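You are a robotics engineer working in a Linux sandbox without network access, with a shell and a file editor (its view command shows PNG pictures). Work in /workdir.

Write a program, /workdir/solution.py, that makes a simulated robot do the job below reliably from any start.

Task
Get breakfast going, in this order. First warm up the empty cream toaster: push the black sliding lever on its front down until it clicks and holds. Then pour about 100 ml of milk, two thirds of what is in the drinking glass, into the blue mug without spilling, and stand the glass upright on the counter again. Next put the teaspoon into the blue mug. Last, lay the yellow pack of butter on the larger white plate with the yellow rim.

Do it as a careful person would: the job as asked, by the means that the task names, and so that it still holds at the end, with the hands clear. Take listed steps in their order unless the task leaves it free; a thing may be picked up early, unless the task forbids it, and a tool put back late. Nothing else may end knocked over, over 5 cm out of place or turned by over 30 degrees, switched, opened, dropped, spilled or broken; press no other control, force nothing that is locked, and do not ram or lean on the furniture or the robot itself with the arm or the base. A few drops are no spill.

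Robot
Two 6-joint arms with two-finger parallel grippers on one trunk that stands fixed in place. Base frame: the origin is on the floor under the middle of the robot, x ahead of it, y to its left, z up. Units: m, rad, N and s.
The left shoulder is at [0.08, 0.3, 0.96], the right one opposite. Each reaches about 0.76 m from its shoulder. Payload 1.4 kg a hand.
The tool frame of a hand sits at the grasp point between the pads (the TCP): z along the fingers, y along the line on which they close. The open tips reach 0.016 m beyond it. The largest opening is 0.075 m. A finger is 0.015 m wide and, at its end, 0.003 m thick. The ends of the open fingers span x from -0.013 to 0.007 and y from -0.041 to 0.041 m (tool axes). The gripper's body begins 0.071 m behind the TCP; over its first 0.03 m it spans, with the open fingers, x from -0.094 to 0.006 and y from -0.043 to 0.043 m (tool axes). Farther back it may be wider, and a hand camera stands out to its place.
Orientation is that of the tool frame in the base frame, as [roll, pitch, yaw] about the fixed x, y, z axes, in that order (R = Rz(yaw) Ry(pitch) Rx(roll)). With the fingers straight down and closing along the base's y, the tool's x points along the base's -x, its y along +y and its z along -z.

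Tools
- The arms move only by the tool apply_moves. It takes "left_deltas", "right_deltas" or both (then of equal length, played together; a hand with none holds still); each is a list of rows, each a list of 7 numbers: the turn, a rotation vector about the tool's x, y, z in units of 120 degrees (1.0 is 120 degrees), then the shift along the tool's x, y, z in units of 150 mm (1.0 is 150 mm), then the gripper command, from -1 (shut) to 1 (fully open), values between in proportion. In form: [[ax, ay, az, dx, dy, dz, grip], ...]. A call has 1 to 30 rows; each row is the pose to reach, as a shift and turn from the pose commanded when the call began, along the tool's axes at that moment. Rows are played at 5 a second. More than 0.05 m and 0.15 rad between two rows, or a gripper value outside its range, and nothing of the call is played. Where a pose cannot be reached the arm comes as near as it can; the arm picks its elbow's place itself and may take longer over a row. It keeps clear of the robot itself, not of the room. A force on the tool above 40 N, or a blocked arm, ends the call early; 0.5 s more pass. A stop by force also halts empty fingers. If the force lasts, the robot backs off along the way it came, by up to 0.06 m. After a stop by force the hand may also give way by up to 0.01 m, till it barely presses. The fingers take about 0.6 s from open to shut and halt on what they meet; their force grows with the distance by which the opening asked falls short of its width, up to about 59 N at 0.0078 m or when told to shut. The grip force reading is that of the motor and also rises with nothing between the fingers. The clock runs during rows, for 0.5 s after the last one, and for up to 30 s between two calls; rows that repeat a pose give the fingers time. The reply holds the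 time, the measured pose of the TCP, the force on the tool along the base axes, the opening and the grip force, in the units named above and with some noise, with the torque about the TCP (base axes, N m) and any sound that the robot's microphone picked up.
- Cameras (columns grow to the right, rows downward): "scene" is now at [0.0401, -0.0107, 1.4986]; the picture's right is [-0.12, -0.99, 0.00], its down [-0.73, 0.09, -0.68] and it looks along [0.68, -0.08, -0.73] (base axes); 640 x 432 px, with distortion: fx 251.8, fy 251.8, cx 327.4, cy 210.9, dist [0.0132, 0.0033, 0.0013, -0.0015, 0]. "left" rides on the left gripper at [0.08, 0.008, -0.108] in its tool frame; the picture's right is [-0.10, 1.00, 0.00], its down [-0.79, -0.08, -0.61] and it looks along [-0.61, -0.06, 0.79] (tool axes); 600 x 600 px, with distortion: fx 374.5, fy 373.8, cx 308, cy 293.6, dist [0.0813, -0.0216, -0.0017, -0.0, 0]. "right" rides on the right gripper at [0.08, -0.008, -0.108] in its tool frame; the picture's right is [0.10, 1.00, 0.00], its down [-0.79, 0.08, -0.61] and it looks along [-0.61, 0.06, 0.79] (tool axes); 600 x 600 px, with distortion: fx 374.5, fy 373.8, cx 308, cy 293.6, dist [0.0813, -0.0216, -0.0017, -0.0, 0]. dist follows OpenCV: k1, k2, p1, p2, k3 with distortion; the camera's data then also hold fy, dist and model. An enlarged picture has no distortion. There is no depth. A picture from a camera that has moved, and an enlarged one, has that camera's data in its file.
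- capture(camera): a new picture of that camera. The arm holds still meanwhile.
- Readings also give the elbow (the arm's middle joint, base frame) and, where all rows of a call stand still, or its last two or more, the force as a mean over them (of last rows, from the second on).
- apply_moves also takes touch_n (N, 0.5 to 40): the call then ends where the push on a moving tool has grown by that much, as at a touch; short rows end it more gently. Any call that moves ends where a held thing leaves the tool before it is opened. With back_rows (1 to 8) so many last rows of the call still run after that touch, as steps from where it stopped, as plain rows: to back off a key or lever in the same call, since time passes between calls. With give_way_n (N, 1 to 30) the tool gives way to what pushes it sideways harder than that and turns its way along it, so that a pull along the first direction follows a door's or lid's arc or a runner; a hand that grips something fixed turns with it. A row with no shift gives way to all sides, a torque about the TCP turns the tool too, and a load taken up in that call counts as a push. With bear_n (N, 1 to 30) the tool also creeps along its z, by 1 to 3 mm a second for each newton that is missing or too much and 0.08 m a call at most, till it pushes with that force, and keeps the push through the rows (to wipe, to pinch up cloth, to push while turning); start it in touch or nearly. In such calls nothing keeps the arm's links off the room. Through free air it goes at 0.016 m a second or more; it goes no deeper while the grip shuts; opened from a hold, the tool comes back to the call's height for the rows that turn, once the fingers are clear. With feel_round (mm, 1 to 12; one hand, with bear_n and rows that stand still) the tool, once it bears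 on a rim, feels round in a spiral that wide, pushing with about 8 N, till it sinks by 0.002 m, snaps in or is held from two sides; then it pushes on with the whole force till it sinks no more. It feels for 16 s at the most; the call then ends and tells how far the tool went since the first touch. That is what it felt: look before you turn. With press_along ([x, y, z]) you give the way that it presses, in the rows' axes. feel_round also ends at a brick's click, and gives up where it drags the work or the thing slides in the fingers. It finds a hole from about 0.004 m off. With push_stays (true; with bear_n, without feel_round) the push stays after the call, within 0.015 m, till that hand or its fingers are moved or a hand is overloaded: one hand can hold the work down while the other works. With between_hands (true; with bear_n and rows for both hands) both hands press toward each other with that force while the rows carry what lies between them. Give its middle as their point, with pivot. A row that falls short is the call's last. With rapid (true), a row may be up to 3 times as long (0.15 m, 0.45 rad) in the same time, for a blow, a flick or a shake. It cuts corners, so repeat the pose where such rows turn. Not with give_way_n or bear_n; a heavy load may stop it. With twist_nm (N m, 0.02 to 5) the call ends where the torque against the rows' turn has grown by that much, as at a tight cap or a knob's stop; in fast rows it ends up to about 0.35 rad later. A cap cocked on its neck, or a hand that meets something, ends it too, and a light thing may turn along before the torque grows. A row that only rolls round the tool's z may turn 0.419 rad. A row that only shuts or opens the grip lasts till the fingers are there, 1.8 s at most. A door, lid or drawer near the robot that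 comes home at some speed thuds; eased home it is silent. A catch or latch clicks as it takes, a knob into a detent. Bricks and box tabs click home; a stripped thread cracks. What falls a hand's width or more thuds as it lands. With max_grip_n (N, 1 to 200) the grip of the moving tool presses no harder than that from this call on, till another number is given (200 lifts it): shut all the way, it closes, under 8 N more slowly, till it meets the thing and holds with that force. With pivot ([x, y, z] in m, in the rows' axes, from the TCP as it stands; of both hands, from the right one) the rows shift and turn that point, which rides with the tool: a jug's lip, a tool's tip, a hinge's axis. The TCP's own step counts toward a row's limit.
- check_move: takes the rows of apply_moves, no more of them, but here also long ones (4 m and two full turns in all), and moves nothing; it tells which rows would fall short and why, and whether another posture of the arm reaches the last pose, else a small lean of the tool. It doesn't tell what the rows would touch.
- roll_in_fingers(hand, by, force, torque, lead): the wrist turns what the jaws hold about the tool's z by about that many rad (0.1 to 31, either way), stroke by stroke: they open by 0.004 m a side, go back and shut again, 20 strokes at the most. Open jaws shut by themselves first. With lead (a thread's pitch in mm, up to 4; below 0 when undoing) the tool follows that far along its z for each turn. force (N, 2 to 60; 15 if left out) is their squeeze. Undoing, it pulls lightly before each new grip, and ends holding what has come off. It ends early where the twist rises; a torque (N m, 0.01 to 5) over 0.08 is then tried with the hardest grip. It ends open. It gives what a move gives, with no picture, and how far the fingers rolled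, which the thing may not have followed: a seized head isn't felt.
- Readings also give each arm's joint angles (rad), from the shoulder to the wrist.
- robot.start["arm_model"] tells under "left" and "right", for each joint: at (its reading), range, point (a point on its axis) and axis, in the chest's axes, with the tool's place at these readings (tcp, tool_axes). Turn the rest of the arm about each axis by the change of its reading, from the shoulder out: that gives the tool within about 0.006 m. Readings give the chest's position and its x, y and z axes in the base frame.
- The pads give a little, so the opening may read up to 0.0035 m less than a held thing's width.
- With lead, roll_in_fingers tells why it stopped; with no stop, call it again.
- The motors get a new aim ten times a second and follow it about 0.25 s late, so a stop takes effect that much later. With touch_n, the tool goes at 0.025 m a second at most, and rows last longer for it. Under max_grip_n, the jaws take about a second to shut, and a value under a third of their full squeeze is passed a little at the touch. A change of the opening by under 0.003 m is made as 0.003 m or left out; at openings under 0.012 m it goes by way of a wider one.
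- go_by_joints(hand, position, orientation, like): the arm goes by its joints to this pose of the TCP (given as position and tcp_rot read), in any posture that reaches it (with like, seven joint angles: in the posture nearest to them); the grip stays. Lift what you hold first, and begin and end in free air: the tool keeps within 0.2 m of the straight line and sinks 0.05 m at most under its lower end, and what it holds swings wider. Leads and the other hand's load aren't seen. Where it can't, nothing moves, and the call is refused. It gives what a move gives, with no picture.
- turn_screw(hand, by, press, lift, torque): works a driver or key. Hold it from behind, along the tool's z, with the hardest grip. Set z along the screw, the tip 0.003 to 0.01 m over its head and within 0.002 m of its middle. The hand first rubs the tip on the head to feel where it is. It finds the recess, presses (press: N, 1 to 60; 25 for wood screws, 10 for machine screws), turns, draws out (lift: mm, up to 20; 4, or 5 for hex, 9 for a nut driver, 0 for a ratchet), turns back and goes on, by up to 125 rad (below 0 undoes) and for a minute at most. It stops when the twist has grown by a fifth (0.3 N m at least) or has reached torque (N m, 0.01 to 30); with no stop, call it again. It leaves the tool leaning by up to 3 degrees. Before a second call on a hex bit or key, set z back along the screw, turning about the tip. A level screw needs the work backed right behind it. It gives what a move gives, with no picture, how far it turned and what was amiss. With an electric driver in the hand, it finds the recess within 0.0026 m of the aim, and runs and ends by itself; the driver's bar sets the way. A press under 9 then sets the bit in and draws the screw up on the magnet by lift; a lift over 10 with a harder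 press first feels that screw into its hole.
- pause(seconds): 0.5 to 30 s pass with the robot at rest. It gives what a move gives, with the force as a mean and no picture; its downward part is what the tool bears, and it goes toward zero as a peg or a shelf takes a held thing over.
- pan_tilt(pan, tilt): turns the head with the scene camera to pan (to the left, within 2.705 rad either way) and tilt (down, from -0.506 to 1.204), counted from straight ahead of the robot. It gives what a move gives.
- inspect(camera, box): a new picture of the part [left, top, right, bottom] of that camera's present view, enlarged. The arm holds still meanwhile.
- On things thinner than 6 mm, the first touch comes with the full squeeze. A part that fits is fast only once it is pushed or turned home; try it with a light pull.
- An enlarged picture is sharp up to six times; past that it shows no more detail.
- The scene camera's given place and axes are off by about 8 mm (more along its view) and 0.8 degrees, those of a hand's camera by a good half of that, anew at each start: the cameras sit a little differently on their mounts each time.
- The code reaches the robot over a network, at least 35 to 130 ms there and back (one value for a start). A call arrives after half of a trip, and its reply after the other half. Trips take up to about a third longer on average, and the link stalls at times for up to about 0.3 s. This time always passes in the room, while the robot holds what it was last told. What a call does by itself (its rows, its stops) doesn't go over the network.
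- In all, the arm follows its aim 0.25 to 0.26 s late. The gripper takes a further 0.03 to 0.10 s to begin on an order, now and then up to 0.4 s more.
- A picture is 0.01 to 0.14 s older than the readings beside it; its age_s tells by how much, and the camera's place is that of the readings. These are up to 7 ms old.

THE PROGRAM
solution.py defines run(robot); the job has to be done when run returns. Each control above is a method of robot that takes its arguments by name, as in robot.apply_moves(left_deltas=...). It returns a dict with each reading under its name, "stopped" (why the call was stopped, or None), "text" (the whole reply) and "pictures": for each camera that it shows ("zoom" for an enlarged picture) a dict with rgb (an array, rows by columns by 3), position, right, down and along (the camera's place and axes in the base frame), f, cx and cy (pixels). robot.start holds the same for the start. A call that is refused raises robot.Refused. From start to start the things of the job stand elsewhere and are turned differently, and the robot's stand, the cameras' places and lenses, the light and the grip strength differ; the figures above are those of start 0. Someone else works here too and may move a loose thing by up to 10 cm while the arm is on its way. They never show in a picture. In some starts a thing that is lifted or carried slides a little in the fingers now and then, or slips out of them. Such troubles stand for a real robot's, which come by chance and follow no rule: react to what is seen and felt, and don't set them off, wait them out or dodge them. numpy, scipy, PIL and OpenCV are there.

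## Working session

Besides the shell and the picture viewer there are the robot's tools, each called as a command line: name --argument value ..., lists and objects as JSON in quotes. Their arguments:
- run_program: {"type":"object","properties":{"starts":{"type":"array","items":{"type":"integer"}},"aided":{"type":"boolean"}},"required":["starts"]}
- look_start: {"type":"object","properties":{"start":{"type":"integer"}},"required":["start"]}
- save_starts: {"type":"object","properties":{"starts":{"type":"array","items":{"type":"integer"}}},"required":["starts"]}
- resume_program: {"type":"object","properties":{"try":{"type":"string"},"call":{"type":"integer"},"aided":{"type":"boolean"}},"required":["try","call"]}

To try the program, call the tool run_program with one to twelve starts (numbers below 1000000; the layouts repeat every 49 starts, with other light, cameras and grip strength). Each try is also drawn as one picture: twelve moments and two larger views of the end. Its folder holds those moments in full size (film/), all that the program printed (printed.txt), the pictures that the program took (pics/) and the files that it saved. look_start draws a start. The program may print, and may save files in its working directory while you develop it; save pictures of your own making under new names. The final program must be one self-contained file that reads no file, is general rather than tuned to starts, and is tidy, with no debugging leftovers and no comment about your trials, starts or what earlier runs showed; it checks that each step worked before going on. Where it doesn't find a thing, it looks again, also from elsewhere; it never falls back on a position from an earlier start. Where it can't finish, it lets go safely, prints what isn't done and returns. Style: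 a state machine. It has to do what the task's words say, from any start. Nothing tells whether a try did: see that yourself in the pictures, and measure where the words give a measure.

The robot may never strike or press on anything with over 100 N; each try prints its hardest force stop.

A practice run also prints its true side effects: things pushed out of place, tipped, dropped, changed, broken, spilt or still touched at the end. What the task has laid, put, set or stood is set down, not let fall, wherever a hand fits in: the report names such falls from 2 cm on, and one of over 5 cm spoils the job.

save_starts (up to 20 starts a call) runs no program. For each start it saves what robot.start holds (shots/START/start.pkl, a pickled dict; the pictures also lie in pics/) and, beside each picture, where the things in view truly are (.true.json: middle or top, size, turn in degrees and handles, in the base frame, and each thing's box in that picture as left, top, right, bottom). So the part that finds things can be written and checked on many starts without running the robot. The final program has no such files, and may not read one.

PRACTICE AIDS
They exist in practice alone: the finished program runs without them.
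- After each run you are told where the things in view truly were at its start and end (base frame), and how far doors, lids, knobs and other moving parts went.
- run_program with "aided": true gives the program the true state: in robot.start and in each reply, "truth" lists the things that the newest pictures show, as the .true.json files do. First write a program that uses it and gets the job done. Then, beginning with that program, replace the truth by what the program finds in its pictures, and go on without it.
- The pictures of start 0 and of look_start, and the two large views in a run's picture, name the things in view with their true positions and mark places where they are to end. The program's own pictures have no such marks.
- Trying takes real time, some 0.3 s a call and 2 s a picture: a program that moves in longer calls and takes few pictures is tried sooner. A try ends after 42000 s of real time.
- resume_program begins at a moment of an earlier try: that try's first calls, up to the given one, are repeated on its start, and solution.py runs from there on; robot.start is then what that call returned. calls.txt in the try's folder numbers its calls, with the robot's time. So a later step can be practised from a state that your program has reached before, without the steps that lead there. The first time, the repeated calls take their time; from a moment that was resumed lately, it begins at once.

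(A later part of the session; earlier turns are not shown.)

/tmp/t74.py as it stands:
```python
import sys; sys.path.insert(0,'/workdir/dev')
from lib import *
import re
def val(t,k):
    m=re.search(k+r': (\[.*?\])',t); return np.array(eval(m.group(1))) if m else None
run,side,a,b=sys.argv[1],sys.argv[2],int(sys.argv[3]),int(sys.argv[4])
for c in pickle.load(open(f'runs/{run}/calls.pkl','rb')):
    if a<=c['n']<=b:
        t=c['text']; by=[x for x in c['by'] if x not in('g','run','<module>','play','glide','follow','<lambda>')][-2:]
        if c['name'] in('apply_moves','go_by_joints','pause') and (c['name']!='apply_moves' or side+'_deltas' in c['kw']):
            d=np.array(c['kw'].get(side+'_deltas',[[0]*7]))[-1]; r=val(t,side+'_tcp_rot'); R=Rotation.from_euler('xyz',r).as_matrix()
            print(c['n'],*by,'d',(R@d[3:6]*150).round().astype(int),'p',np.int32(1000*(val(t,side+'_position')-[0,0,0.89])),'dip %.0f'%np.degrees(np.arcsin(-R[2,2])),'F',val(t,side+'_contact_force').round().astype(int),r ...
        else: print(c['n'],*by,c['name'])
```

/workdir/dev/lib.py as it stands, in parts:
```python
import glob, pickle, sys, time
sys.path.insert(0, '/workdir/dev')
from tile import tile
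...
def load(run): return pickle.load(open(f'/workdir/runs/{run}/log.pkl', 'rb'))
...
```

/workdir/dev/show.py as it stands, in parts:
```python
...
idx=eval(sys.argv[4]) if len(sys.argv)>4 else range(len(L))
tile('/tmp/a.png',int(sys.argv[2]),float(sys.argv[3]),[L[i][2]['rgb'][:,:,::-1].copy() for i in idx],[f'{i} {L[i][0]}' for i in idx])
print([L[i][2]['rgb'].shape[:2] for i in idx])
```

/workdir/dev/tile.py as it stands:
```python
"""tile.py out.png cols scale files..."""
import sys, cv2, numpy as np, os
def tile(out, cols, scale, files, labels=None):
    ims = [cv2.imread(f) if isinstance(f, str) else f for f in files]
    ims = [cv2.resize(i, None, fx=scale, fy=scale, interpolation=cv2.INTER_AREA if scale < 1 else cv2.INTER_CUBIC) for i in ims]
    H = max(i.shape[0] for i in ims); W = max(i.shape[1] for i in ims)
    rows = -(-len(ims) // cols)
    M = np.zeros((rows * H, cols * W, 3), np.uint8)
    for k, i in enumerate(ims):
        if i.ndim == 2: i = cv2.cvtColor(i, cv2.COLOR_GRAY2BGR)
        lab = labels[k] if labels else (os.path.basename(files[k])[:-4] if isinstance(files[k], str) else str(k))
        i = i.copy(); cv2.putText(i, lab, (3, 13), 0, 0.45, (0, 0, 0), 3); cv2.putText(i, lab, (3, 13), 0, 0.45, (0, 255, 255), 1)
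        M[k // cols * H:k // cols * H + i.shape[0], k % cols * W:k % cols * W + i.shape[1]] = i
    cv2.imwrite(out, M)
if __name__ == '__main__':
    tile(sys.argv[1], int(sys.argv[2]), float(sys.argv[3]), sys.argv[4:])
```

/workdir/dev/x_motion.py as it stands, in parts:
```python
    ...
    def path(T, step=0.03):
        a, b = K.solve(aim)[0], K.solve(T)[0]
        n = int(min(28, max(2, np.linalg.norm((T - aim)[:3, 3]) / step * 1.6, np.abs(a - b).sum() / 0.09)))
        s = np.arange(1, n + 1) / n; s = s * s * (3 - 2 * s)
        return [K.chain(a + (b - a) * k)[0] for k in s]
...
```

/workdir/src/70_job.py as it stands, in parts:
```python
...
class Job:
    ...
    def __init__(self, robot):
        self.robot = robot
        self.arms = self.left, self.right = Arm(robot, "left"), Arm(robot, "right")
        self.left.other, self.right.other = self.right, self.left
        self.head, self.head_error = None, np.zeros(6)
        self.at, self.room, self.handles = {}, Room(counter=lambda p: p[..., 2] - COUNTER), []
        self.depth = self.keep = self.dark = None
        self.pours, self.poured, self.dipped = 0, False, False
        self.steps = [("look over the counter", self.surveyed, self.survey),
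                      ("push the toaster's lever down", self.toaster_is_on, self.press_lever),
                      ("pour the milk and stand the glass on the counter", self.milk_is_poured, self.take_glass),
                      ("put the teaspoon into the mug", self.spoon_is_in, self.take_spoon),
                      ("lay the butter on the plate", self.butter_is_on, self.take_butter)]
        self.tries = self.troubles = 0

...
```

```bash
cd /workdir; sed -n 1,60p src/23_toaster.py; grep -n "def plan_press" -A28 src/60_plans.py
```

```text
def toaster_marks():
    """For the slot, the dial and the button: points on them and on the cream beside them. The toaster's x is out of its front."""
    marks = [([[0, 0, h] for h in heights], [[0, y, h] for h in heights for y in (-0.008, 0.008)]) for heights in ((0.1, 0.11), (0.118, 0.126))]
    ring = circle(1, 0, 8)[:, [2, 0, 1]]
    marks.append((0.008 * ring + [0.001, 0.0295, 0.037], 0.017 * ring[:5] + [0, 0.0295, 0.037]))
    marks.append((0.003 * ring + [0, -0.030, 0.037], 0.011 * ring + [0, -0.030, 0.037]))
    return marks


def contrast_of(view, image, marks, T):
    """How much darker each mark is than what is beside it, with the marks carried by the frames T."""
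    levels = [[sample(image, view.project(carry(T, points))) for points in mark] for mark in marks]
    return np.array([(np.sort(light)[..., :3].mean(-1) - dark.mean(-1)) / (light.mean(-1) + 20) for dark, light in levels])


def find_toaster(view):
    """The frame on the counter under the slot of the toaster's lever."""
    marks = toaster_marks()
    x, y, yaw = combinations(np.arange(0.5, 0.86, 0.005), np.arange(-0.1, 0.5, 0.003), degrees(150, 210, 20))
    frames = pose(np.column_stack([x, y, np.full(len(x), COUNTER)]), turn(np.outer(yaw, UP)))
    contrast = contrast_of(view, blur(view.grey, 0.002 / view.pixel_size(on_counter((0.68, 0.2), 0.1))), marks, frames)
    best = (contrast.min(0) + contrast.mean(0)).argmax()
    toaster, contrast = seat_toaster([view], frames[best])
    return toaster if contrast > 0.35 else None


def seat_toaster(views, toaster):
    """The toaster's frame that fits its marks best, and the contrast of the faintest one in the first view."""
    marks, x = toaster_marks(), np.array([*toaster[:2, 3], bearing(toaster[:3, 0])])
    for width in (0.004, 0.002):
        images = [blur(view.grey, width / view.pixel_size(toaster[:3, 3] + 0.1 * UP)) for view in views]
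        shown = [[mark for mark in marks if view.shows(view.project(carry(toaster, mark[1]))).all()] or marks for view in views]
        cost = lambda x: -sum(contrast_of(*seen, lying(x)).sum() for seen in zip(views, images, shown))
        x = simplex(cost, x, [width, width, 0.1]).x
    return lying(x), contrast_of(views[0], views[0].grey, shown[0], lying(x)).min()


def lever_drop(view, toaster):
    """How far the lever is down, or None if it doesn't show."""
    drops = np.arange(-0.01, LEVER_TRAVEL + 0.012, 0.001)
    knob = [[x, y, LEVER_TOP + h] for y in (-0.01, 0.01) for x, h in ((0.002, -0.001), (0.01, -0.001), (0.018, -0.003), (0.02, -0.009))]
    beside = [[0.01, y, LEVER_TOP + h] for y in (-0.025, 0.025) for h in (0.002, -0.003, -0.008)]
    contrast = contrast_of(view, view.grey, [(knob, beside)], pose(np.outer(-drops, UP)) @ toaster)[0]
    return np.median(drops[contrast > 0.9 * contrast.max()]) if contrast.max() > 0.3 else None
30:def plan_press(arm, toaster, room):
31-    """The pose of the shut hand whose fingertips rest on the raised lever."""
32-    swings, dips = combinations(degrees(-20, 20, 5), degrees(15, 45, 2.5))
33-    R = tool_axes(bearing(-toaster[:3, 0]) + swings, dips)
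34-    poses = pose(carry(toaster, (0.015, 0, LEVER_TOP)) - R @ TIP, R)
35-    stages = [shifted(poses, height * UP) for height in (0.012, -LEVER_TRAVEL)]
36-    cost = risk(arm, stages, room.without("toaster", "lever"), 0, 0.03, 0.005)
37-    return poses[cheapest(cost + 0.5 * np.abs(swings) + 2 * np.abs(dips - 0.44), "reach the lever")]
38-
39-
40-def glass_contents():
41-    """Even cells of the glass's inside, in the frame of its foot, and their volumes in ml."""
42-    x, y, h = combinations(np.linspace(-1, 1, 41), np.linspace(-1, 1, 41), np.arange(0.0005, GLASS_HEIGHT - GLASS_FLOOR, 0.001))
43-    bore, inside = BORE + BORE_TAPER * h, np.hypot(x, y) <= 1
44-    return np.column_stack([x * bore, y * bore, h + GLASS_FLOOR])[inside], 1e3 * (0.05 * bore[inside]) ** 2
45-
46-
47-def milk_volume(depth):
48-    return 1e6 * np.pi * depth * (BORE ** 2 + BORE * BORE_TAPER * depth + (BORE_TAPER * depth) ** 2 / 3)
49-
50-
51-def tilt_keeping(volume):
52-    """The tilt at which so many ml stand level with the glass's lip."""
53-    cells, volumes = glass_contents()
54-    tilts, lip = degrees(0, 90, 2), np.array([BORE + BORE_TAPER * (GLASS_HEIGHT - GLASS_FLOOR), 0, GLASS_HEIGHT])
55-    kept = [volumes[(cells - lip) @ (-np.sin(tilt), 0, np.cos(tilt)) < 0].sum() for tilt in tilts]
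56-    return np.interp(-volume, -np.array(kept), tilts)
57-
58-
```

```bash
cd /workdir; for s in 27 111 25; do echo == $s; python3 /tmp/t74.py 029_start$s left 16 42; done
```

```text
== 27
16 look picture capture
17 press_lever settle d [0 7 3] p [578 225 200] dip 22 F [ 5 -1  2] 0.0
18 press_lever go d [50  7 -4] p [625 233 204] dip 21 F [-6  0 -2] 0.0
19 look picture capture
20 press_lever settle d [ 1  1 -7] p [626 233 200] dip 21 F [-2 -1  0] 0.0
21 press_lever settle d [ 0  1 -3] p [626 233 197] dip 22 F [-3 -1  0] 0.0
22 press push d [ -3   1 -26] p [629 235 190] dip 21 F [ 1 -1  4] 0.0
23 press push d [  0   0 -13] p [633 234 188] dip 20 F [1 0 4] 0.0
24 press push d [ -4   0 -19] p [632 234 183] dip 20 F [-1  0  5] 0.0
25 press push d [ -1   0 -15] p [631 235 176] dip 21 F [1 0 7] 0.0
26 press push d [  0   0 -13] p [631 235 171] dip 21 F [0 0 7] 0.0
27 press push d [ -1   0 -15] p [631 236 164] dip 21 F [-2  0  8] 0.0
28 press push d [  0   0 -13] p [632 235 158] dip 21 F [-3  1  7] 0.0
29 press push d [  0   0 -13] p [632 235 152] dip 20 F [-1  0  9] 0.0
30 press push d [ -1   0 -15] p [632 235 145] dip 20 F [-4  1  9] 0.0
31 press push d [  0   0 -13] p [632 235 140] dip 20 F [-2  0 10] 0.0
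32 press push d [ -1   0 -15] p [633 236 134] dip 20 F [-1 -1 11] 0.0
33 press push d [  0   0 -14] p [633 235 127] dip 21 F [-2  0 12] 0.0
34 press push d [  0   0 -13] p [630 237 117] dip 22 F [-4  1 -1] 0.0 stopped in row 3 (left
35 let_go grip d [0 0 0] p [629 237 116] dip 22 F [-3  1  1] 0.0
36 recover let_go d [-46  -6  20] p [586 231 125] dip 23 F [5 0 0] 0.0
37 park travel d [-385   58  228] p [244 527 114] dip 73 F [ 2  0 -2] 0.0
38 park rebase d [0 0 0] p [244 525 117] dip 71 F [2 2 4] 0.0
39 toaster_is_on zoom inspect
40 glance zoom inspect
41 glance zoom inspect
42 ready grip apply_moves
== 111
16 look picture capture
17 press_lever settle d [0 6 5] p [587 227 178] dip 27 F [ 5 -1  2] 0.0
18 press_lever go d [50  5 -4] p [635 235 181] dip 26 F [-10   2  -4] 0.0
19 look picture capture
20 press_lever settle d [ 0  1 -6] p [636 235 179] dip 26 F [ 1 -1  2] 0.0
21 press_lever settle d [ 0  0 -5] p [636 235 174] dip 27 F [0 0 1] 0.0
22 press push d [ -3   0 -25] p [640 235 169] dip 25 F [ 2 -1  4] 0.0
23 press push d [ -2   0 -14] p [643 234 167] dip 24 F [2 0 5] 0.0
24 press push d [ -4   0 -18] p [641 235 159] dip 25 F [2 0 6] 0.0
25 press push d [  0   0 -12] p [641 235 153] dip 25 F [ 2 -1  5] 0.0
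26 press push d [ -1   0 -13] p [641 235 148] dip 25 F [ 2 -1  7] 0.0
27 press push d [ -2   0 -16] p [641 235 142] dip 25 F [1 0 8] 0.0
28 press push d [ -1   0 -13] p [640 235 136] dip 25 F [ 2 -1  8] 0.0
29 press push d [ -1   0 -13] p [641 235 129] dip 25 F [-1  0  9] 0.0
30 press push d [  0   0 -13] p [642 235 124] dip 25 F [2 0 9] 0.0
31 press push d [ -1   0 -14] p [642 235 117] dip 25 F [-2  1  9] 0.0
32 press push d [  0   0 -13] p [642 235 113] dip 25 F [-1  0 11] 0.0
33 press push d [ -2   0 -15] p [640 236  96] dip 26 F [0 1 0] 0.0 stopped in row 5 (left
34 let_go grip d [0 0 0] p [639 236  95] dip 27 F [-2  0  0] 0.0
35 recover let_go d [-44  -6  24] p [596 231 111] dip 28 F [5 0 0] 0.0
36 park travel d [-387   36  260] p [226 523 116] dip 77 F [2 1 0] 0.0
37 park rebase d [0 0 0] p [226 518 109] dip 76 F [4 4 3] 0.0
38 toaster_is_on zoom inspect
39 glance zoom inspect
40 glance zoom inspect
41 ready grip apply_moves
42 ready travel apply_moves
== 25
16 press_lever grip d [0 0 0] p [505  85  88] dip 70 F [-1  1  0] 0.0
17 press_lever travel d [-69 156  76] p [589 225 167] dip 29 F [ 3 -1  1] 0.0
18 look picture capture
19 press_lever go d [51  9 -3] p [637 236 174] dip 28 F [-6  1 -4] 0.0
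20 look picture capture
21 press_lever settle d [ 1  1 -6] p [638 235 170] dip 28 F [-5  0 -1] 0.0
22 press_lever settle d [ 1  1 -2] p [639 237 167] dip 28 F [-4  0  0] 0.0
23 press push d [ -4   0 -25] p [643 236 161] dip 27 F [ 1 -1  4] 0.0
24 press push d [ -2   0 -14] p [644 236 156] dip 27 F [ 0 -1  3] 0.0
25 press push d [ -2   0 -14] p [643 236 150] dip 27 F [-2  0  3] 0.0
26 press push d [ -2   0 -14] p [643 236 144] dip 27 F [ 2 -1  6] 0.0
27 press push d [ -2   0 -13] p [643 236 136] dip 27 F [-3  1  4] 0.0
28 press push d [  0   0 -12] p [644 237 132] dip 27 F [-2  0  6] 0.0
29 press push d [ -3   0 -15] p [643 237 124] dip 27 F [0 0 7] 0.0
30 press push d [  0   0 -11] p [644 237 119] dip 27 F [-1  0  8] 0.0
31 press push d [ -2   0 -15] p [643 237 110] dip 28 F [-1  0  7] 0.0
32 press push d [  1   0 -11] p [645 236 105] dip 27 F [0 0 9] 0.0
33 press push d [ -3   0 -14] p [639 237  84] dip 29 F [0 0 8] 0.0
34 press push d [14 -1 39] p [643 236  85] dip 28 F [-2  0  4] 0.0
35 press push d [11 -1 53] p [641 237  88] dip 29 F [-1  1 -2] 0.0
36 let_go grip d [0 0 0] p [641 237  88] dip 29 F [-1  0  0] 0.0
37 press_lever let_go d [-43  -6  24] p [601 230 113] dip 29 F [ 7 -1  1] 0.0
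38 park travel d [-377   36  223] p [252 503 105] dip 78 F [-1 -2 -2] 0.0
39 park rebase d [0 0 0] p [252 503 105] dip 78 F [2 0 0] 0.0
40 toaster_is_on zoom inspect
41 glance zoom inspect
42 glance zoom inspect
```

```bash
cd /workdir; diff -r dev/src_v025 src | head -120; for s in 025_start7 025_start13 025_start20 025_start18 025_start30 025_start34 025_start36 025_start4 025_start17 025_start21 025_start22 025_start23 029_start{25,26,27,29,35,38,39,69,111,122,105,114}; do echo == $s; python3 /tmp/t74.py $s left 16 50 | grep "press push" | awk '{print}' | tail -6 | sed 's/press push//' ; done
```

```text
diff -r dev/src_v025/60_plans.py src/60_plans.py
58a59,63
> def tipping(first, last):
>     """The tilts for the rows of a pour: briskly at first, since a thin stream clings to the glass."""
>     return np.interp(np.arange(1, 10), (0, 3, 8), (first, first + min(0.6 * (last - first), 0.33), last))
> 
> 
diff -r dev/src_v025/70_job.py src/70_job.py
9c9
<     TRIES = 6
---
>     TRIES = 8
340c340
<             for tilt in np.linspace(poised, last, 8)[1:]:
---
>             for tilt in tipping(poised, last):
344,345c344,345
<             arm.glide(aims, 0.01)
<             self.robot.pause(seconds=1.0)
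---
>             arm.play(aims)
>             self.robot.pause(seconds=1.5)
375c375
<         """A spoon that the right hand takes, or that rolls onto its edge in the fingers, is first laid down in a better place."""
---
>         """A spoon that the right hand takes, that lies aslant or that rolls onto its edge in the fingers is first laid down in a better place."""
376a377
>         level = np.ptp(ground(carry(self.at["spoon"], spoon_balls()[:, :3]), self.place("plate"))) < 0.006
386c387
<                 return self.pass_spoon if flat and arm is self.left else self.turn_spoon
---
>                 return self.pass_spoon if level and flat and arm is self.left else self.turn_spoon
414c415
<         if not 0.001 < taker.opening < 0.008:
---
>         if not 0.001 < taker.opening < 0.0095:
== 025_start7
32  d [  0   0 -16] p [678 129 145] dip 20 F [-3  2  8] 0.0
33  d [  0   0 -14] p [679 128 142] dip 19 F [ 0  0 12] 0.0
34  d [ -1   0 -18] p [679 128 133] dip 19 F [-2  1 11] 0.0
35  d [  1   0 -11] p [673 130 110] dip 22 F [-3  1 10] 0.0
36  d [ 7 -1 61] p [678 129 116] dip 19 F [-1  0  8] 0.0
37  d [ 6 -1 79] p [675 131 122] dip 21 F [-2  1  0] 0.0
== 025_start13
32  d [ -1   0 -14] p [641 235 117] dip 25 F [ 0  0 10] 0.0
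33  d [  0   0 -12] p [642 236 112] dip 24 F [-2  0 11] 0.0
34  d [ -1   0 -15] p [642 236 106] dip 25 F [-2  0 11] 0.0
35  d [ -1   0 -13] p [637 236  88] dip 27 F [ 0  0 14] 0.0
36  d [14 -1 65] p [641 236  91] dip 25 F [-1  1  6] 0.0
37  d [12  0 80] p [639 237  96] dip 26 F [ 0  0 -2] 0.0
== 025_start20
31  d [  0   0 -13] p [636 185 133] dip 23 F [ 1 -1 10] 0.0
32  d [ -1   0 -14] p [636 184 125] dip 23 F [-1  0 10] 0.0
33  d [  1   0 -12] p [637 184 120] dip 23 F [-1 -2 11] 0.0
34  d [ -2   0 -14] p [632 186  98] dip 25 F [-2  0 10] 0.0
35  d [12 -2 47] p [637 185 101] dip 23 F [0 0 5] 0.0
36  d [ 9 -1 64] p [634 186 105] dip 25 F [ 1  0 -1] 0.0
== 025_start18
32  d [  0   0 -12] p [637 237 133] dip 23 F [ 1 -1 11] 0.0
33  d [ -2   0 -15] p [637 236 126] dip 23 F [-4  1  9] 0.0
34  d [  0   0 -12] p [638 236 121] dip 23 F [ 0  0 11] 0.0
35  d [ -2   0 -14] p [630 236  96] dip 26 F [-3  1 10] 0.0
36  d [15 -1 50] p [634 236 100] dip 24 F [-1  0  7] 0.0
37  d [11 -1 70] p [633 236 103] dip 25 F [0 0 0] 0.0
== 025_start30
30  d [ -2   0 -18] p [685 233 136] dip 22 F [ 1 -1  9] 0.0
31  d [  1   0 -11] p [685 233 130] dip 21 F [ 1  0 10] 0.0
32  d [ -1   0 -15] p [685 233 126] dip 21 F [ 0  1 11] 0.0
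33  d [ -2   0 -16] p [682 234 103] dip 24 F [ 2  0 11] 0.0
34  d [10 -1 50] p [687 233 107] dip 21 F [1 0 6] 0.0
35  d [ 8  0 66] p [683 233 111] dip 23 F [4 0 1] 0.0
== 025_start34
28  d [ -1   0 -16] p [682 185 145] dip 20 F [-2  0  5] 0.0
29  d [  1   0 -12] p [684 184 141] dip 20 F [ 3 -1  8] 0.0
30  d [ -2   0 -17] p [682 185 134] dip 20 F [-1  0  8] 0.0
31  d [  0   0 -13] p [679 186 112] dip 22 F [ 1 -1  8] 0.0
32  d [ 8 -1 41] p [684 185 115] dip 20 F [2 0 5] 0.0
33  d [ 6 -1 55] p [681 185 119] dip 21 F [ 0  0 -1] 0.0
== 025_start36
30  d [  0   0 -12] p [638 235 128] dip 25 F [ 0  1 10] 0.0
31  d [ -1   0 -14] p [638 235 122] dip 25 F [ 1  0 10] 0.0
32  d [  0   0 -13] p [638 235 116] dip 25 F [ 0  0 11] 0.0
33  d [ -2   0 -14] p [631 235  95] dip 28 F [-1  0 10] 0.0
34  d [15 -1 49] p [635 235  98] dip 25 F [ 0 -1  6] 0.0
35  d [11 -1 66] p [634 236 102] dip 26 F [-7  1 -3] 0.0
== 025_start4
31  d [ -1   0 -13] p [640 134 126] dip 25 F [ 2 -2  9] 0.0
32  d [  0   0 -13] p [641 133 122] dip 25 F [1 0 9] 0.0
33  d [ -2   0 -15] p [638 134 113] dip 26 F [-3  1  8] 0.0
34  d [  1   0 -11] p [636 135  93] dip 27 F [0 0 8] 0.0
35  d [11 -2 41] p [640 135  95] dip 26 F [-3  0  4] 0.0
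36  d [ 9 -2 55] p [637 135  99] dip 27 F [ 2 -2 -2] 0.0
== 025_start17
30  d [ -1   0 -14] p [643 237 111] dip 27 F [ 1 -1 10] 0.0
31  d [ -1   0 -13] p [644 237 105] dip 27 F [ 1  0 10] 0.0
32  d [ -1   0 -13] p [644 237 100] dip 27 F [-1  0 12] 0.0
33  d [ -1   0 -13] p [638 237  81] dip 29 F [ 0  0 11] 0.0
34  d [14 -1 56] p [642 237  84] dip 27 F [0 0 6] 0.0
35  d [13 -1 70] p [639 238  87] dip 29 F [-1  1 -2] 0.0
== 025_start21
31  d [ -1   0 -15] p [634 185 137] dip 22 F [ 0  0 10] 0.0
32  d [  0   0 -13] p [635 185 131] dip 22 F [ 0  0 11] 0.0
33  d [ -1   0 -14] p [634 185 124] dip 22 F [-2  0 10] 0.0
34  d [  0   0 -13] p [631 185 104] dip 24 F [ 1  0 10] 0.0
35  d [11 -2 48] p [635 185 108] dip 21 F [-3  0  4] 0.0
36  d [ 8 -1 63] p [633 185 112] dip 23 F [-1  1  0] 0.0
== 025_start22
33  d [  0   0 -12] p [630 180 140] dip 21 F [ 0  0 11] 0.0
34  d [ -1   0 -14] p [630 180 133] dip 21 F [-3  1 10] 0.0
35  d [  0   0 -13] p [631 180 128] dip 21 F [ 0  1 13] 0.0
36  d [ -2   0 -14] p [625 181 105] dip 24 F [-2  0 11] 0.0
37  d [12 -2 58] p [631 180 110] dip 21 F [0 0 6] 0.0
38  d [10 -1 76] p [628 181 115] dip 23 F [-2  1 -2] 0.0
== 025_start23
30  d [ -2   0 -15] p [639 186 129] dip 24 F [0 0 8] 0.0
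31  d [ -1   0 -13] p [639 186 123] dip 24 F [0 1 9] 0.0
32  d [ -1   0 -13] p [639 185 116] dip 23 F [ 0 -1 10] 0.0
33  d [ -1   0 -13] p [636 187  95] dip 26 F [-1 -1  9] 0.0
34  d [11 -2 38] p [639 187  97] dip 24 F [ 0 -1  6] 0.0
35  d [ 8 -1 53] p [637 187 100] dip 25 F [ 0  0 -1] 0.0
== 029_start25
30  d [  0   0 -11] p [644 237 119] dip 27 F [-1  0  8] 0.0
31  d [ -2   0 -15] p [643 237 110] dip 28 F [-1  0  7] 0.0
32  d [  1   0 -11] p [645 236 105] dip 27 F [0 0 9] 0.0
33  d [ -3   0 -14] p [639 237  84] dip 29 F [0 0 8] 0.0
34  d [14 -1 39] p [643 236  85] dip 28 F [-2  0  4] 0.0
35  d [11 -1 53] p [641 237  88] dip 29 F [-1  1 -2] 0.0
== 029_start26
27  d [ -2   0 -15] p [632 179 150] dip 22 F [0 0 7] 0.0
28  d [ -2   0 -15] p [630 180 141] dip 23 F [-5  2  6] 0.0
29  d [  1   0 -11] p [631 180 136] dip 22 F [-1  0  8] 0.0
30  d [ -2   0 -15] p [631 180 130] dip 23 F [-1  1  9] 0.0
31  d [ -1   0 -13] p [632 180 123] dip 23 F [-1  0 10] 0.0
32  d [  0   0 -12] p [632 182 112] dip 23 F [0 0 0] 0.0 stopped in row 3 (left
== 029_start27
29  d [  0   0 -13] p [632 235 152] dip 20 F [-1  0  9] 0.0
30  d [ -1   0 -15] p [632 235 145] dip 20 F [-4  1  9] 0.0
31  d [  0   0 -13] p [632 235 140] dip 20 F [-2  0 10] 0.0
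32  d [ -1   0 -15] p [633 236 134] dip 20 F [-1 -1 11] 0.0
33  d [  0   0 -14] p [633 235 127] dip 21 F [-2  0 12] 0.0
34  d [  0   0 -13] p [630 237 117] dip 22 F [-4  1 -1] 0.0 stopped in row 3 (left
== 029_start29
29  d [  1   0 -12] p [632 230 151] dip 21 F [0 0 9] 0.0
30  d [ -2   0 -16] p [633 230 143] dip 21 F [ 0  0 10] 0.0
31  d [  1   0 -12] p [633 231 138] dip 21 F [-1  0  9] 0.0
32  d [ -1   0 -14] p [633 230 131] dip 21 F [ 0  0 11] 0.0
33  d [  0   0 -13] p [633 230 126] dip 21 F [-2  0 12] 0.0
34  d [ -1   0 -15] p [632 229 119] dip 21 F [0 0 2] 0.0 stopped in row 3 (left
== 029_start35
30  d [  0   0 -13] p [638 135 125] dip 25 F [0 0 9] 0.0
31  d [  0   0 -12] p [639 135 123] dip 24 F [ 0  1 10] 0.0
32  d [ -3   1 -16] p [639 135 115] dip 25 F [-2  0 10] 0.0
33  d [  0   0 -11] p [634 137  93] dip 27 F [-1  0 10] 0.0
34  d [12 -2 47] p [639 136  96] dip 25 F [ 0 -1  6] 0.0
35  d [10 -2 64] p [635 137 100] dip 27 F [-3  1 -1] 0.0
== 029_start38
33  d [ -1   0 -14] p [637 183 126] dip 25 F [-1  0 11] 0.0
34  d [ -1   0 -14] p [637 183 120] dip 25 F [ 0  0 11] 0.0
35  d [  0   0 -12] p [638 183 114] dip 24 F [-1  0 12] 0.0
36  d [ -1   0 -13] p [633 183  92] dip 27 F [ 2 -1 12] 0.0
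37  d [14 -1 58] p [638 183  95] dip 25 F [ 1 -1  7] 0.0
38  d [12 -1 76] p [634 185  98] dip 26 F [ 0 -1 -2] 0.0
== 029_start39
30  d [  0   0 -13] p [638 184 142] dip 23 F [-1  0  8] 0.0
31  d [ -1   0 -14] p [637 184 136] dip 23 F [-2  0  9] 0.0
32  d [ -1   0 -14] p [637 183 128] dip 23 F [-3  1 10] 0.0
33  d [  1   0 -12] p [637 184 122] dip 23 F [-1  0 12] 0.0
34  d [  0   0 -13] p [637 183 117] dip 23 F [-1  0 13] 0.0
35  d [ -1   0 -14] p [641 184 112] dip 22 F [-4  2 -1] 0.0067 stopped in row 3 (left
== 029_start69
31  d [  0   0 -13] p [636 183 132] dip 23 F [ 0 -1 11] 0.0
32  d [  0   0 -13] p [636 182 126] dip 23 F [-1  0 10] 0.0
33  d [ -1   0 -14] p [636 181 120] dip 23 F [ 0  0 13] 0.0
34  d [  0   0 -13] p [632 183  97] dip 25 F [-2  0 11] 0.0
35  d [13 -2 55] p [636 183 101] dip 23 F [ 0 -1  7] 0.0
36  d [10 -1 74] p [634 184 106] dip 24 F [ 2 -1  0] 0.0
== 029_start111
28  d [ -1   0 -13] p [640 235 136] dip 25 F [ 2 -1  8] 0.0
29  d [ -1   0 -13] p [641 235 129] dip 25 F [-1  0  9] 0.0
30  d [  0   0 -13] p [642 235 124] dip 25 F [2 0 9] 0.0
31  d [ -1   0 -14] p [642 235 117] dip 25 F [-2  1  9] 0.0
32  d [  0   0 -13] p [642 235 113] dip 25 F [-1  0 11] 0.0
33  d [ -2   0 -15] p [640 236  96] dip 26 F [0 1 0] 0.0 stopped in row 5 (left
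== 029_start122
28  d [  1   0 -11] p [685 233 152] dip 20 F [3 0 8] 0.0
29  d [ -1   0 -16] p [685 234 145] dip 20 F [-1  0  8] 0.0
30  d [  0   0 -13] p [685 234 140] dip 20 F [ 2 -1  8] 0.0
31  d [ -1   0 -15] p [684 234 135] dip 20 F [ 0 -1 10] 0.0
32  d [ -1   0 -16] p [683 235 127] dip 21 F [ 1  0 11] 0.0
33  d [  1   0 -13] p [681 236 112] dip 22 F [-2  0  0] 0.0 stopped in row 4 (left
== 029_start105
30  d [  0   0 -13] p [678 128 147] dip 19 F [-3  1  6] 0.0
31  d [  1   0 -12] p [679 127 145] dip 18 F [2 0 9] 0.0
32  d [ -3   0 -19] p [677 128 136] dip 19 F [ 2 -1 10] 0.0
33  d [  1   0 -11] p [676 128 114] dip 22 F [0 0 9] 0.0
34  d [ 8 -1 44] p [679 129 117] dip 19 F [ 1 -1  4] 0.0
35  d [ 6 -1 60] p [675 129 121] dip 20 F [-3  2 -2] 0.0
== 029_start114
33  d [  0   0 -13] p [690 184 125] dip 23 F [ 3  0 12] 0.0
34  d [ -1   0 -16] p [689 184 120] dip 23 F [ 0  0 11] 0.0
35  d [ -1   0 -16] p [689 185 113] dip 24 F [ 1  0 12] 0.0
36  d [  0   0 -12] p [685 185  93] dip 26 F [ 0  0 12] 0.0
37  d [10  0 63] p [689 185  97] dip 24 F [ 3 -1  7] 0.0
38  d [ 9  0 79] p [685 186 101] dip 25 F [-8  2 -3] 0.0
```

```bash
cd /workdir; python3 /tmp/t74.py 029_start39 left 16 44; python3 /tmp/t74.py 029_start39 right 98 120; python3 /tmp/t74.py 029_start39 left 98 125; python3 - <<'E'
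import pickle
for c in pickle.load(open('/workdir/runs/029_start39/calls.pkl','rb')):
    if c['n'] in (35,36,110): print(c['n'], c['text'][:1500]); print(c['kw'])
E
```

```text
16 look picture capture
17 press_lever settle d [-3  4  7] p [582 177 188] dip 24 F [ 7 -4  3] 0.0
18 press_lever go d [50  6 -4] p [629 184 193] dip 24 F [-10   3  -3] 0.0
19 look picture capture
20 press_lever settle d [ 1  1 -6] p [630 184 189] dip 24 F [-4  1  0] 0.0
21 press_lever settle d [ 1  1 -3] p [631 184 189] dip 24 F [0 0 2] 0.0
22 press_lever settle d [ 0  1 -4] p [631 185 183] dip 24 F [1 0 2] 0.0
23 press push d [ -3   0 -25] p [637 184 179] dip 23 F [0 0 3] 0.0
24 press push d [ -2   0 -15] p [638 184 178] dip 22 F [1 0 5] 0.0
25 press push d [ -4   0 -19] p [637 184 171] dip 23 F [ 2 -1  6] 0.0
26 press push d [ -1   0 -13] p [637 184 166] dip 23 F [ 0 -1  7] 0.0
27 press push d [ -2   0 -15] p [636 184 158] dip 23 F [-3  1  6] 0.0
28 press push d [  0   0 -12] p [637 184 154] dip 23 F [1 0 9] 0.0
29 press push d [ -2   0 -15] p [637 184 147] dip 23 F [-3  1  7] 0.0
30 press push d [  0   0 -13] p [638 184 142] dip 23 F [-1  0  8] 0.0
31 press push d [ -1   0 -14] p [637 184 136] dip 23 F [-2  0  9] 0.0
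32 press push d [ -1   0 -14] p [637 183 128] dip 23 F [-3  1 10] 0.0
33 press push d [  1   0 -12] p [637 184 122] dip 23 F [-1  0 12] 0.0
34 press push d [  0   0 -13] p [637 183 117] dip 23 F [-1  0 13] 0.0
35 press push d [ -1   0 -14] p [641 184 112] dip 22 F [-4  2 -1] 0.0067 stopped in row 3 (left
36 let_go grip d [0 0 0] p [641 184 113] dip 22 F [0 1 0] 0.0067
37 recover let_go d [-45  -6  22] p [592 178 116] dip 26 F [ 5 -2  0] 0.0
38 park travel d [-412   93  255] p [241 529 123] dip 75 F [2 1 2] 0.0
39 park rebase d [0 0 0] p [244 525 110] dip 74 F [5 3 2] 0.0
40 toaster_is_on zoom inspect
41 glance zoom inspect
42 glance zoom inspect
43 ready grip apply_moves
44 ready travel apply_moves
98 pass_spoon travel apply_moves
99 look picture capture
100 pass_spoon travel d [152 178 263] p [ 539 -377  180] dip 47 F [-3  1 -1] 0.0481
101 pass_spoon travel d [-165  272  150] p [593 -33 136] dip 19 F [3 1 2] 0.0481
102 look picture capture
103 enter settle d [-1  5 -3] p [591 -29 131] dip 19 F [-2 -1  0] 0.0481
104 enter settle d [1 1 1] p [592 -27 130] dip 19 F [-13  -2  -3] 0.0481
105 enter settle d [0 0 2] p [592 -27 134] dip 19 F [-4 -1  0] 0.0481
106 enter settle d [ 0  0 -1] p [593 -26 128] dip 19 F [4 0 1] 0.0481
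107 enter proceed d [  8  47 -14] p [599  19 117] dip 18 F [-12  -3  -2] 0.0481
108 look picture capture
109 look picture capture
110 enter settle d [5 1 1] p [593  21  92] dip 20 F [-13  -2  -4] 0.0481 stopped in row 2 (righ
111 let_go grip d [0 0 0] p [593  21  89] dip 20 F [-16  -3  -5] 0.0481
112 recover let_go d [ -9 -46  17] p [589 -22 112] dip 20 F [9 1 1] 0.0481
113 recover travel apply_moves
114 set_down lower apply_moves
115 look picture capture
116 lower settle apply_moves
117 lower settle apply_moves
118 set_down lower apply_moves
119 set_down lower apply_moves
120 set_down lower apply_moves
98 pass_spoon travel d [-120  -54   97] p [561  31 120] dip 45 F [-6  3 -3] 0.0055
99 look picture capture
100 pass_spoon travel apply_moves
101 pass_spoon travel apply_moves
102 look picture capture
103 enter settle apply_moves
104 enter settle apply_moves
105 enter settle apply_moves
106 enter settle apply_moves
107 enter proceed apply_moves
108 look picture capture
109 look picture capture
110 enter settle apply_moves
111 let_go grip apply_moves
112 recover let_go apply_moves
113 recover travel d [-140   82  -27] p [549 174  42] dip 55 F [-7  3 -2] 0.0055
114 set_down lower d [ 0  0 -8] p [552 174  38] dip 55 F [0 0 2] 0.0055
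115 look picture capture
116 lower settle d [ 3  3 -5] p [553 177  30] dip 55 F [-4  1  0] 0.0055
117 lower settle d [3 0 2] p [555 178  30] dip 54 F [-6  2 -2] 0.0055
118 set_down lower d [ -7   1 -12] p [558 177  20] dip 54 F [ 6 -2  1] 0.0055
119 set_down lower d [  0   0 -12] p [559 177  19] dip 53 F [ 5 -2  4] 0.0055
120 set_down lower d [ 2  0 15] p [558 177  20] dip 52 F [ 3 -2  2] 0.0055
121 let_go grip d [0 0 0] p [557 178  20] dip 53 F [ 0  0 -1] 0.0244
122 set_down let_go d [-25 -16  40] p [527 166  48] dip 54 F [ 1  1 -3] 0.0244
123 park travel d [-374  264   87] p [235 523 115] dip 74 F [2 2 2] 0.0244
124 park rebase d [0 0 0] p [240 523 115] dip 73 F [-2  0  0] 0.0244
125 park travel apply_moves
35 time_s: 50.8
left_position: [0.6412, 0.1845, 1.0026]
left_tcp_rot: [3.074, 1.18, -3.077]
left_contact_force: [-3.8, 1.8, -1.0]
left_moment: [0.02, -0.17, 0.06]
left_opening: 0.0067
left_grip_force: 38.8
left_joint angles: [0.297, 0.522, 0.0, 1.496, -0.019, 1.97, 0.147]
left_elbow: [0.205, 0.2561, 1.1888]
right_position: [0.2407, -0.5209, 1.0005]
right_tcp_rot: [-3.14, 0.276, 2.248]
right_contact_force: [-0.5, -0.4, -0.2]
right_moment: [0.02, 0.02, -0.01]
right_opening: 0.0751
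right_grip_force: 0.0
right_joint angles: [-0.885, -0.033, 0.0, 1.766, 1.133, 1.574, 0.009]
right_elbow: [0.0671, -0.3092, 1.2239]
left joints allow a turn about the tool's z of: [2.094, -1.92]
chest position: [-0.0, -0.0, 0.96]
chest axes: [[1.0, 0.0, 0.0], [0.0, 1.0, 0.0], [0.0, 0.0, 1.0]]
head pan, tilt: [0.0, 0.819]
stops so far: 1, the hardest at 46 N
stopped in row 3 (left hand): the force on the tool passed its limit at 46 N (the readings are from after the stop); the commanded pose is now the measured one
{'left_deltas': [[-0.0001302698155375032, 0.0021922795199376603, 0.0008234549926508974, 0.014767196068342278, -0.00027585408524211097, 0.0052442780847437405, -1.0], [-0.00039080944661249004, 0.006576838559812998, 0.0024703649779526846, 0.044301588205025354, -0.0008275622557255928, 0.01573283425423122, -1.0], [-0.0006513490776874907, 0.010961397599688288, 0.00411727496325449, 0.07383598034170843, -0.0013792704262090747, 0.026221390423718516, -1.0], [-0.0007816188932249974, 0.01315367711962597, 0.004940729955905379, 0.08860317641004922, -0.0016551245114511857, 0.03146566850846226, -1.0], [-0.0007816188932249974, 0.01315367711962597, 0.004940729955905379, 0.08860317641004922, -0.0016551245114511857, 0.03146566850846226, -1.0]]}
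36 time_s: 52.4
left_position: [0.6411, 0.1842, 1.0031]
left_tcp_rot: [3.074, 1.18, -3.077]
left_contact_force: [-0.5, 0.8, -0.4]
left_mean force: [-0.77, 0.16, -0.03]
left_moment: [0.04, -0.12, 0.07]
left_opening: 0.0067
left_grip_force: 38.7
left_joint angles: [0.297, 0.522, 0.0, 1.494, -0.019, 1.97, 0.147]
left_elbow: [0.205, 0.2561, 1.1888]
right_position: [0.2407, -0.5209, 1.0005]
right_tcp_rot: [-3.14, 0.276, 2.246]
right_contact_force: [0.3, -0.1, -0.4]
right_mean force: [0.13, 0.29, -0.05]
right_moment: [0.0, 0.03, 0.01]
right_opening: 0.0751
right_grip_force: 0.0
right_joint angles: [-0.885, -0.033, 0.0, 1.766, 1.133, 1.574, 0.009]
right_elbow: [0.0671, -0.3092, 1.2239]
left joints allow a turn about the tool's z of: [2.094, -1.92]
chest position: [-0.0, -0.0, 0.96]
chest axes: [[1.0, 0.0, 0.0], [0.0, 1.0, 0.0], [0.0, 0.0, 1.0]]
head pan, tilt: [0.0, 0.819]
stops so far: 1, the hardest at 46 N
{'left_deltas': [[-7.759791390878989e-18, 2.1799529455383953e-18, -2.713132174514312e-18, 0.0, 0.0, 1.8503717077085943e-16, -1.0], [-7.759791390878989e-18, 2.1799529455383953e-18, -2.713132174514312e-18, 0.0, 0.0, 1.8503717077085943e-16, -1.0], [-7.759791390878989e-18, 2.1799529455383953e-18, -2.713132174514312e-18, 0.0, 0.0, 1.8503717077085943e-16, -1.0], [-7.759791390878989e-18, 2.1799529455383953e-18, -2.713132174514312e-18, 0.0, 0.0, 1.8503717077085943e-16, -1.0], [-7.759791390878989e-18, 2.1799529455383953e-18, -2.713132174514312e-18, 0.0, 0.0, 1.8503717077085943e-16, -1.0]]}
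110 time_s: 194.8
left_position: [0.5559, 0.0337, 1.0027]
left_tcp_rot: [-2.763, 0.665, 2.878]
left_contact_force: [0.8, -0.7, 0.9]
left_moment: [0.0, 0.09, 0.04]
left_opening: 0.0055
left_grip_force: 37.4
left_joint angles: [0.4, 0.737, 0.0, 0.867, 0.836, 1.279, 0.112]
left_elbow: [0.242, 0.2229, 1.1562]
right_position: [0.5937, 0.0214, 0.9821]
right_tcp_rot: [1.917, 0.007, 2.976]
right_contact_force: [-13.3, -2.5, -3.9]
right_moment: [0.04, 0.08, 0.0]
right_opening: 0.0481
right_grip_force: 0.5
right_joint angles: [0.283, 1.201, 0.0, 0.489, 0.572, 0.562, 0.953]
right_elbow: [0.3161, -0.2261, 1.0551]
right joints allow a turn about the tool's z of: [1.047, -2.967]
chest position: [-0.0, -0.0, 0.96]
chest axes: [[1.0, 0.0, 0.0], [0.0, 1.0, 0.0], [0.0, 0.0, 1.0]]
head pan, tilt: [0.0, 0.819]
stops so far: 2, the hardest at 46 N
stopped in row 2 (right hand): the force on the tool passed its limit at 40 N (the readings are from after the stop); the commanded pose is now the measured one
{'right_deltas': [[0.003152951248840664, -0.0034080670754738965, 0.000289209864706979, -0.03010513150816611, 0.009226514326504306, 0.008969231103194697, 0.28], [0.003152951248840664, -0.0034080670754738965, 0.000289209864706979, -0.03010513150816611, 0.009226514326504306, 0.008969231103194697, 0.28]]}
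```

View /workdir/runs/029_start39/film.png

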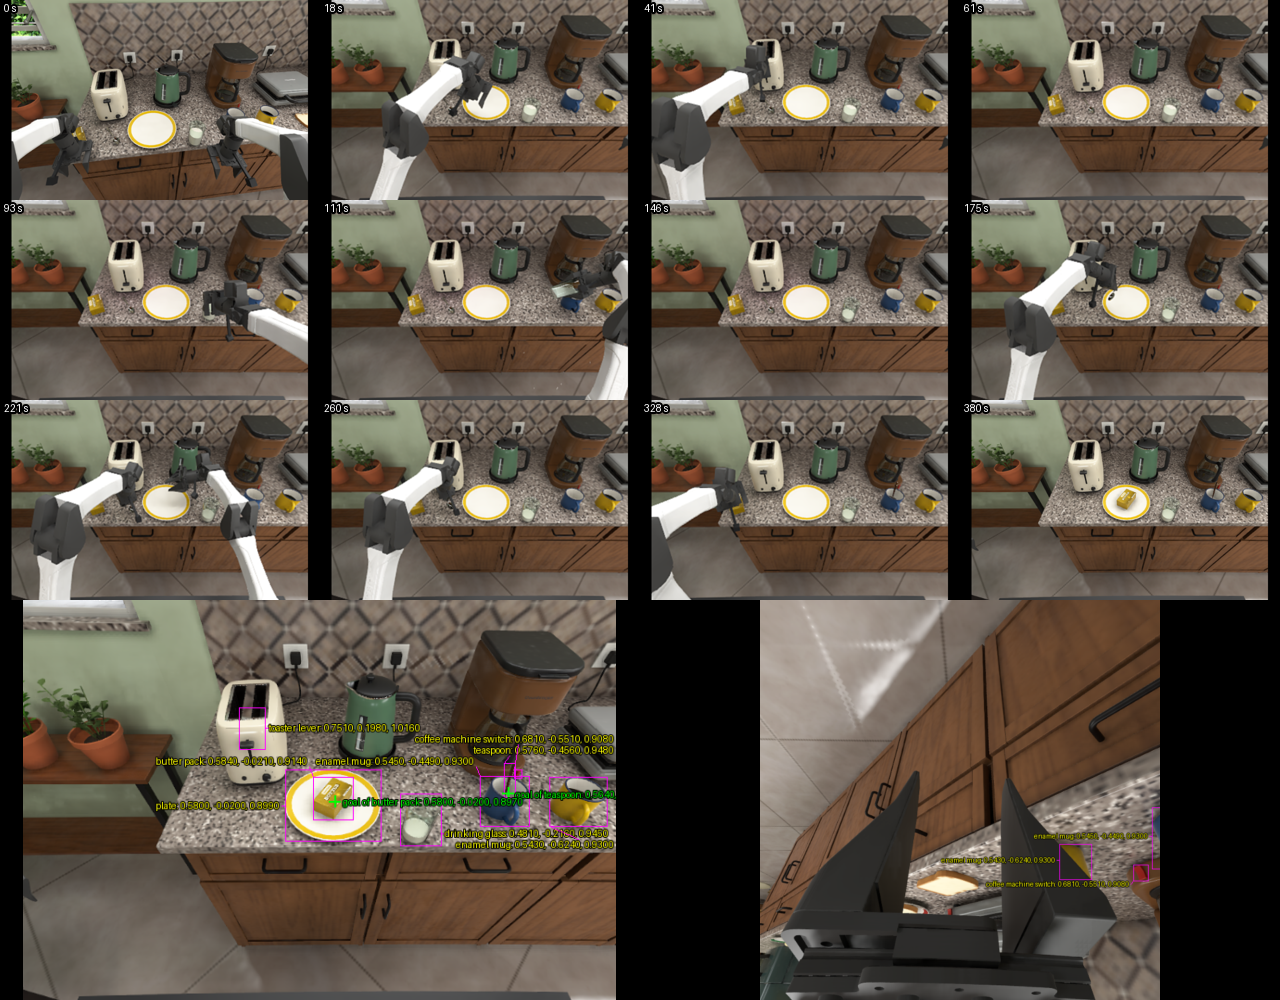

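```bash
cd /workdir; cat > /tmp/t100.py <<'E'
import sys; sys.path.insert(0,'/workdir/dev')
from lib import *
runs=sys.argv[1:]
ims=[]
for r in runs:
    L=pickle.load(open(f'runs/{r}/log.pkl','rb'))
    idx=[i for i,e in enumerate(L) if e['by']=='spoon_is_in']
    for i in (idx[0],idx[-1]):
        im=cv2.imdecode(L[i]['jpg'],1)
        im=cv2.resize(im,(400,272),interpolation=cv2.INTER_AREA)
        cv2.putText(im,r,(5,18),0,0.6,(0,0,255),2); ims.append(im)
while len(ims)%4: ims.append(np.zeros_like(ims[0]))
cv2.imwrite('/tmp/a.png',np.vstack([np.hstack(ims[i:i+4]) for i in range(0,len(ims),4)]))
E
python3 /tmp/t100.py 029_start{25,26,27,29,35,38}; cp /tmp/a.png /tmp/b.png; python3 /tmp/t100.py 029_start{39,69,111,122,105,114}; ls runs/029_start39; ls runs/029_start39/pics | head -5;  ls runs/029_start39/pics | wc -l
```

```text
calls.pkl
calls.txt
film
film.png
log.pkl
pics
printed.txt
solution.py
000_left.json
000_left.png
000_right.json
000_right.png
000_scene.json
140
```

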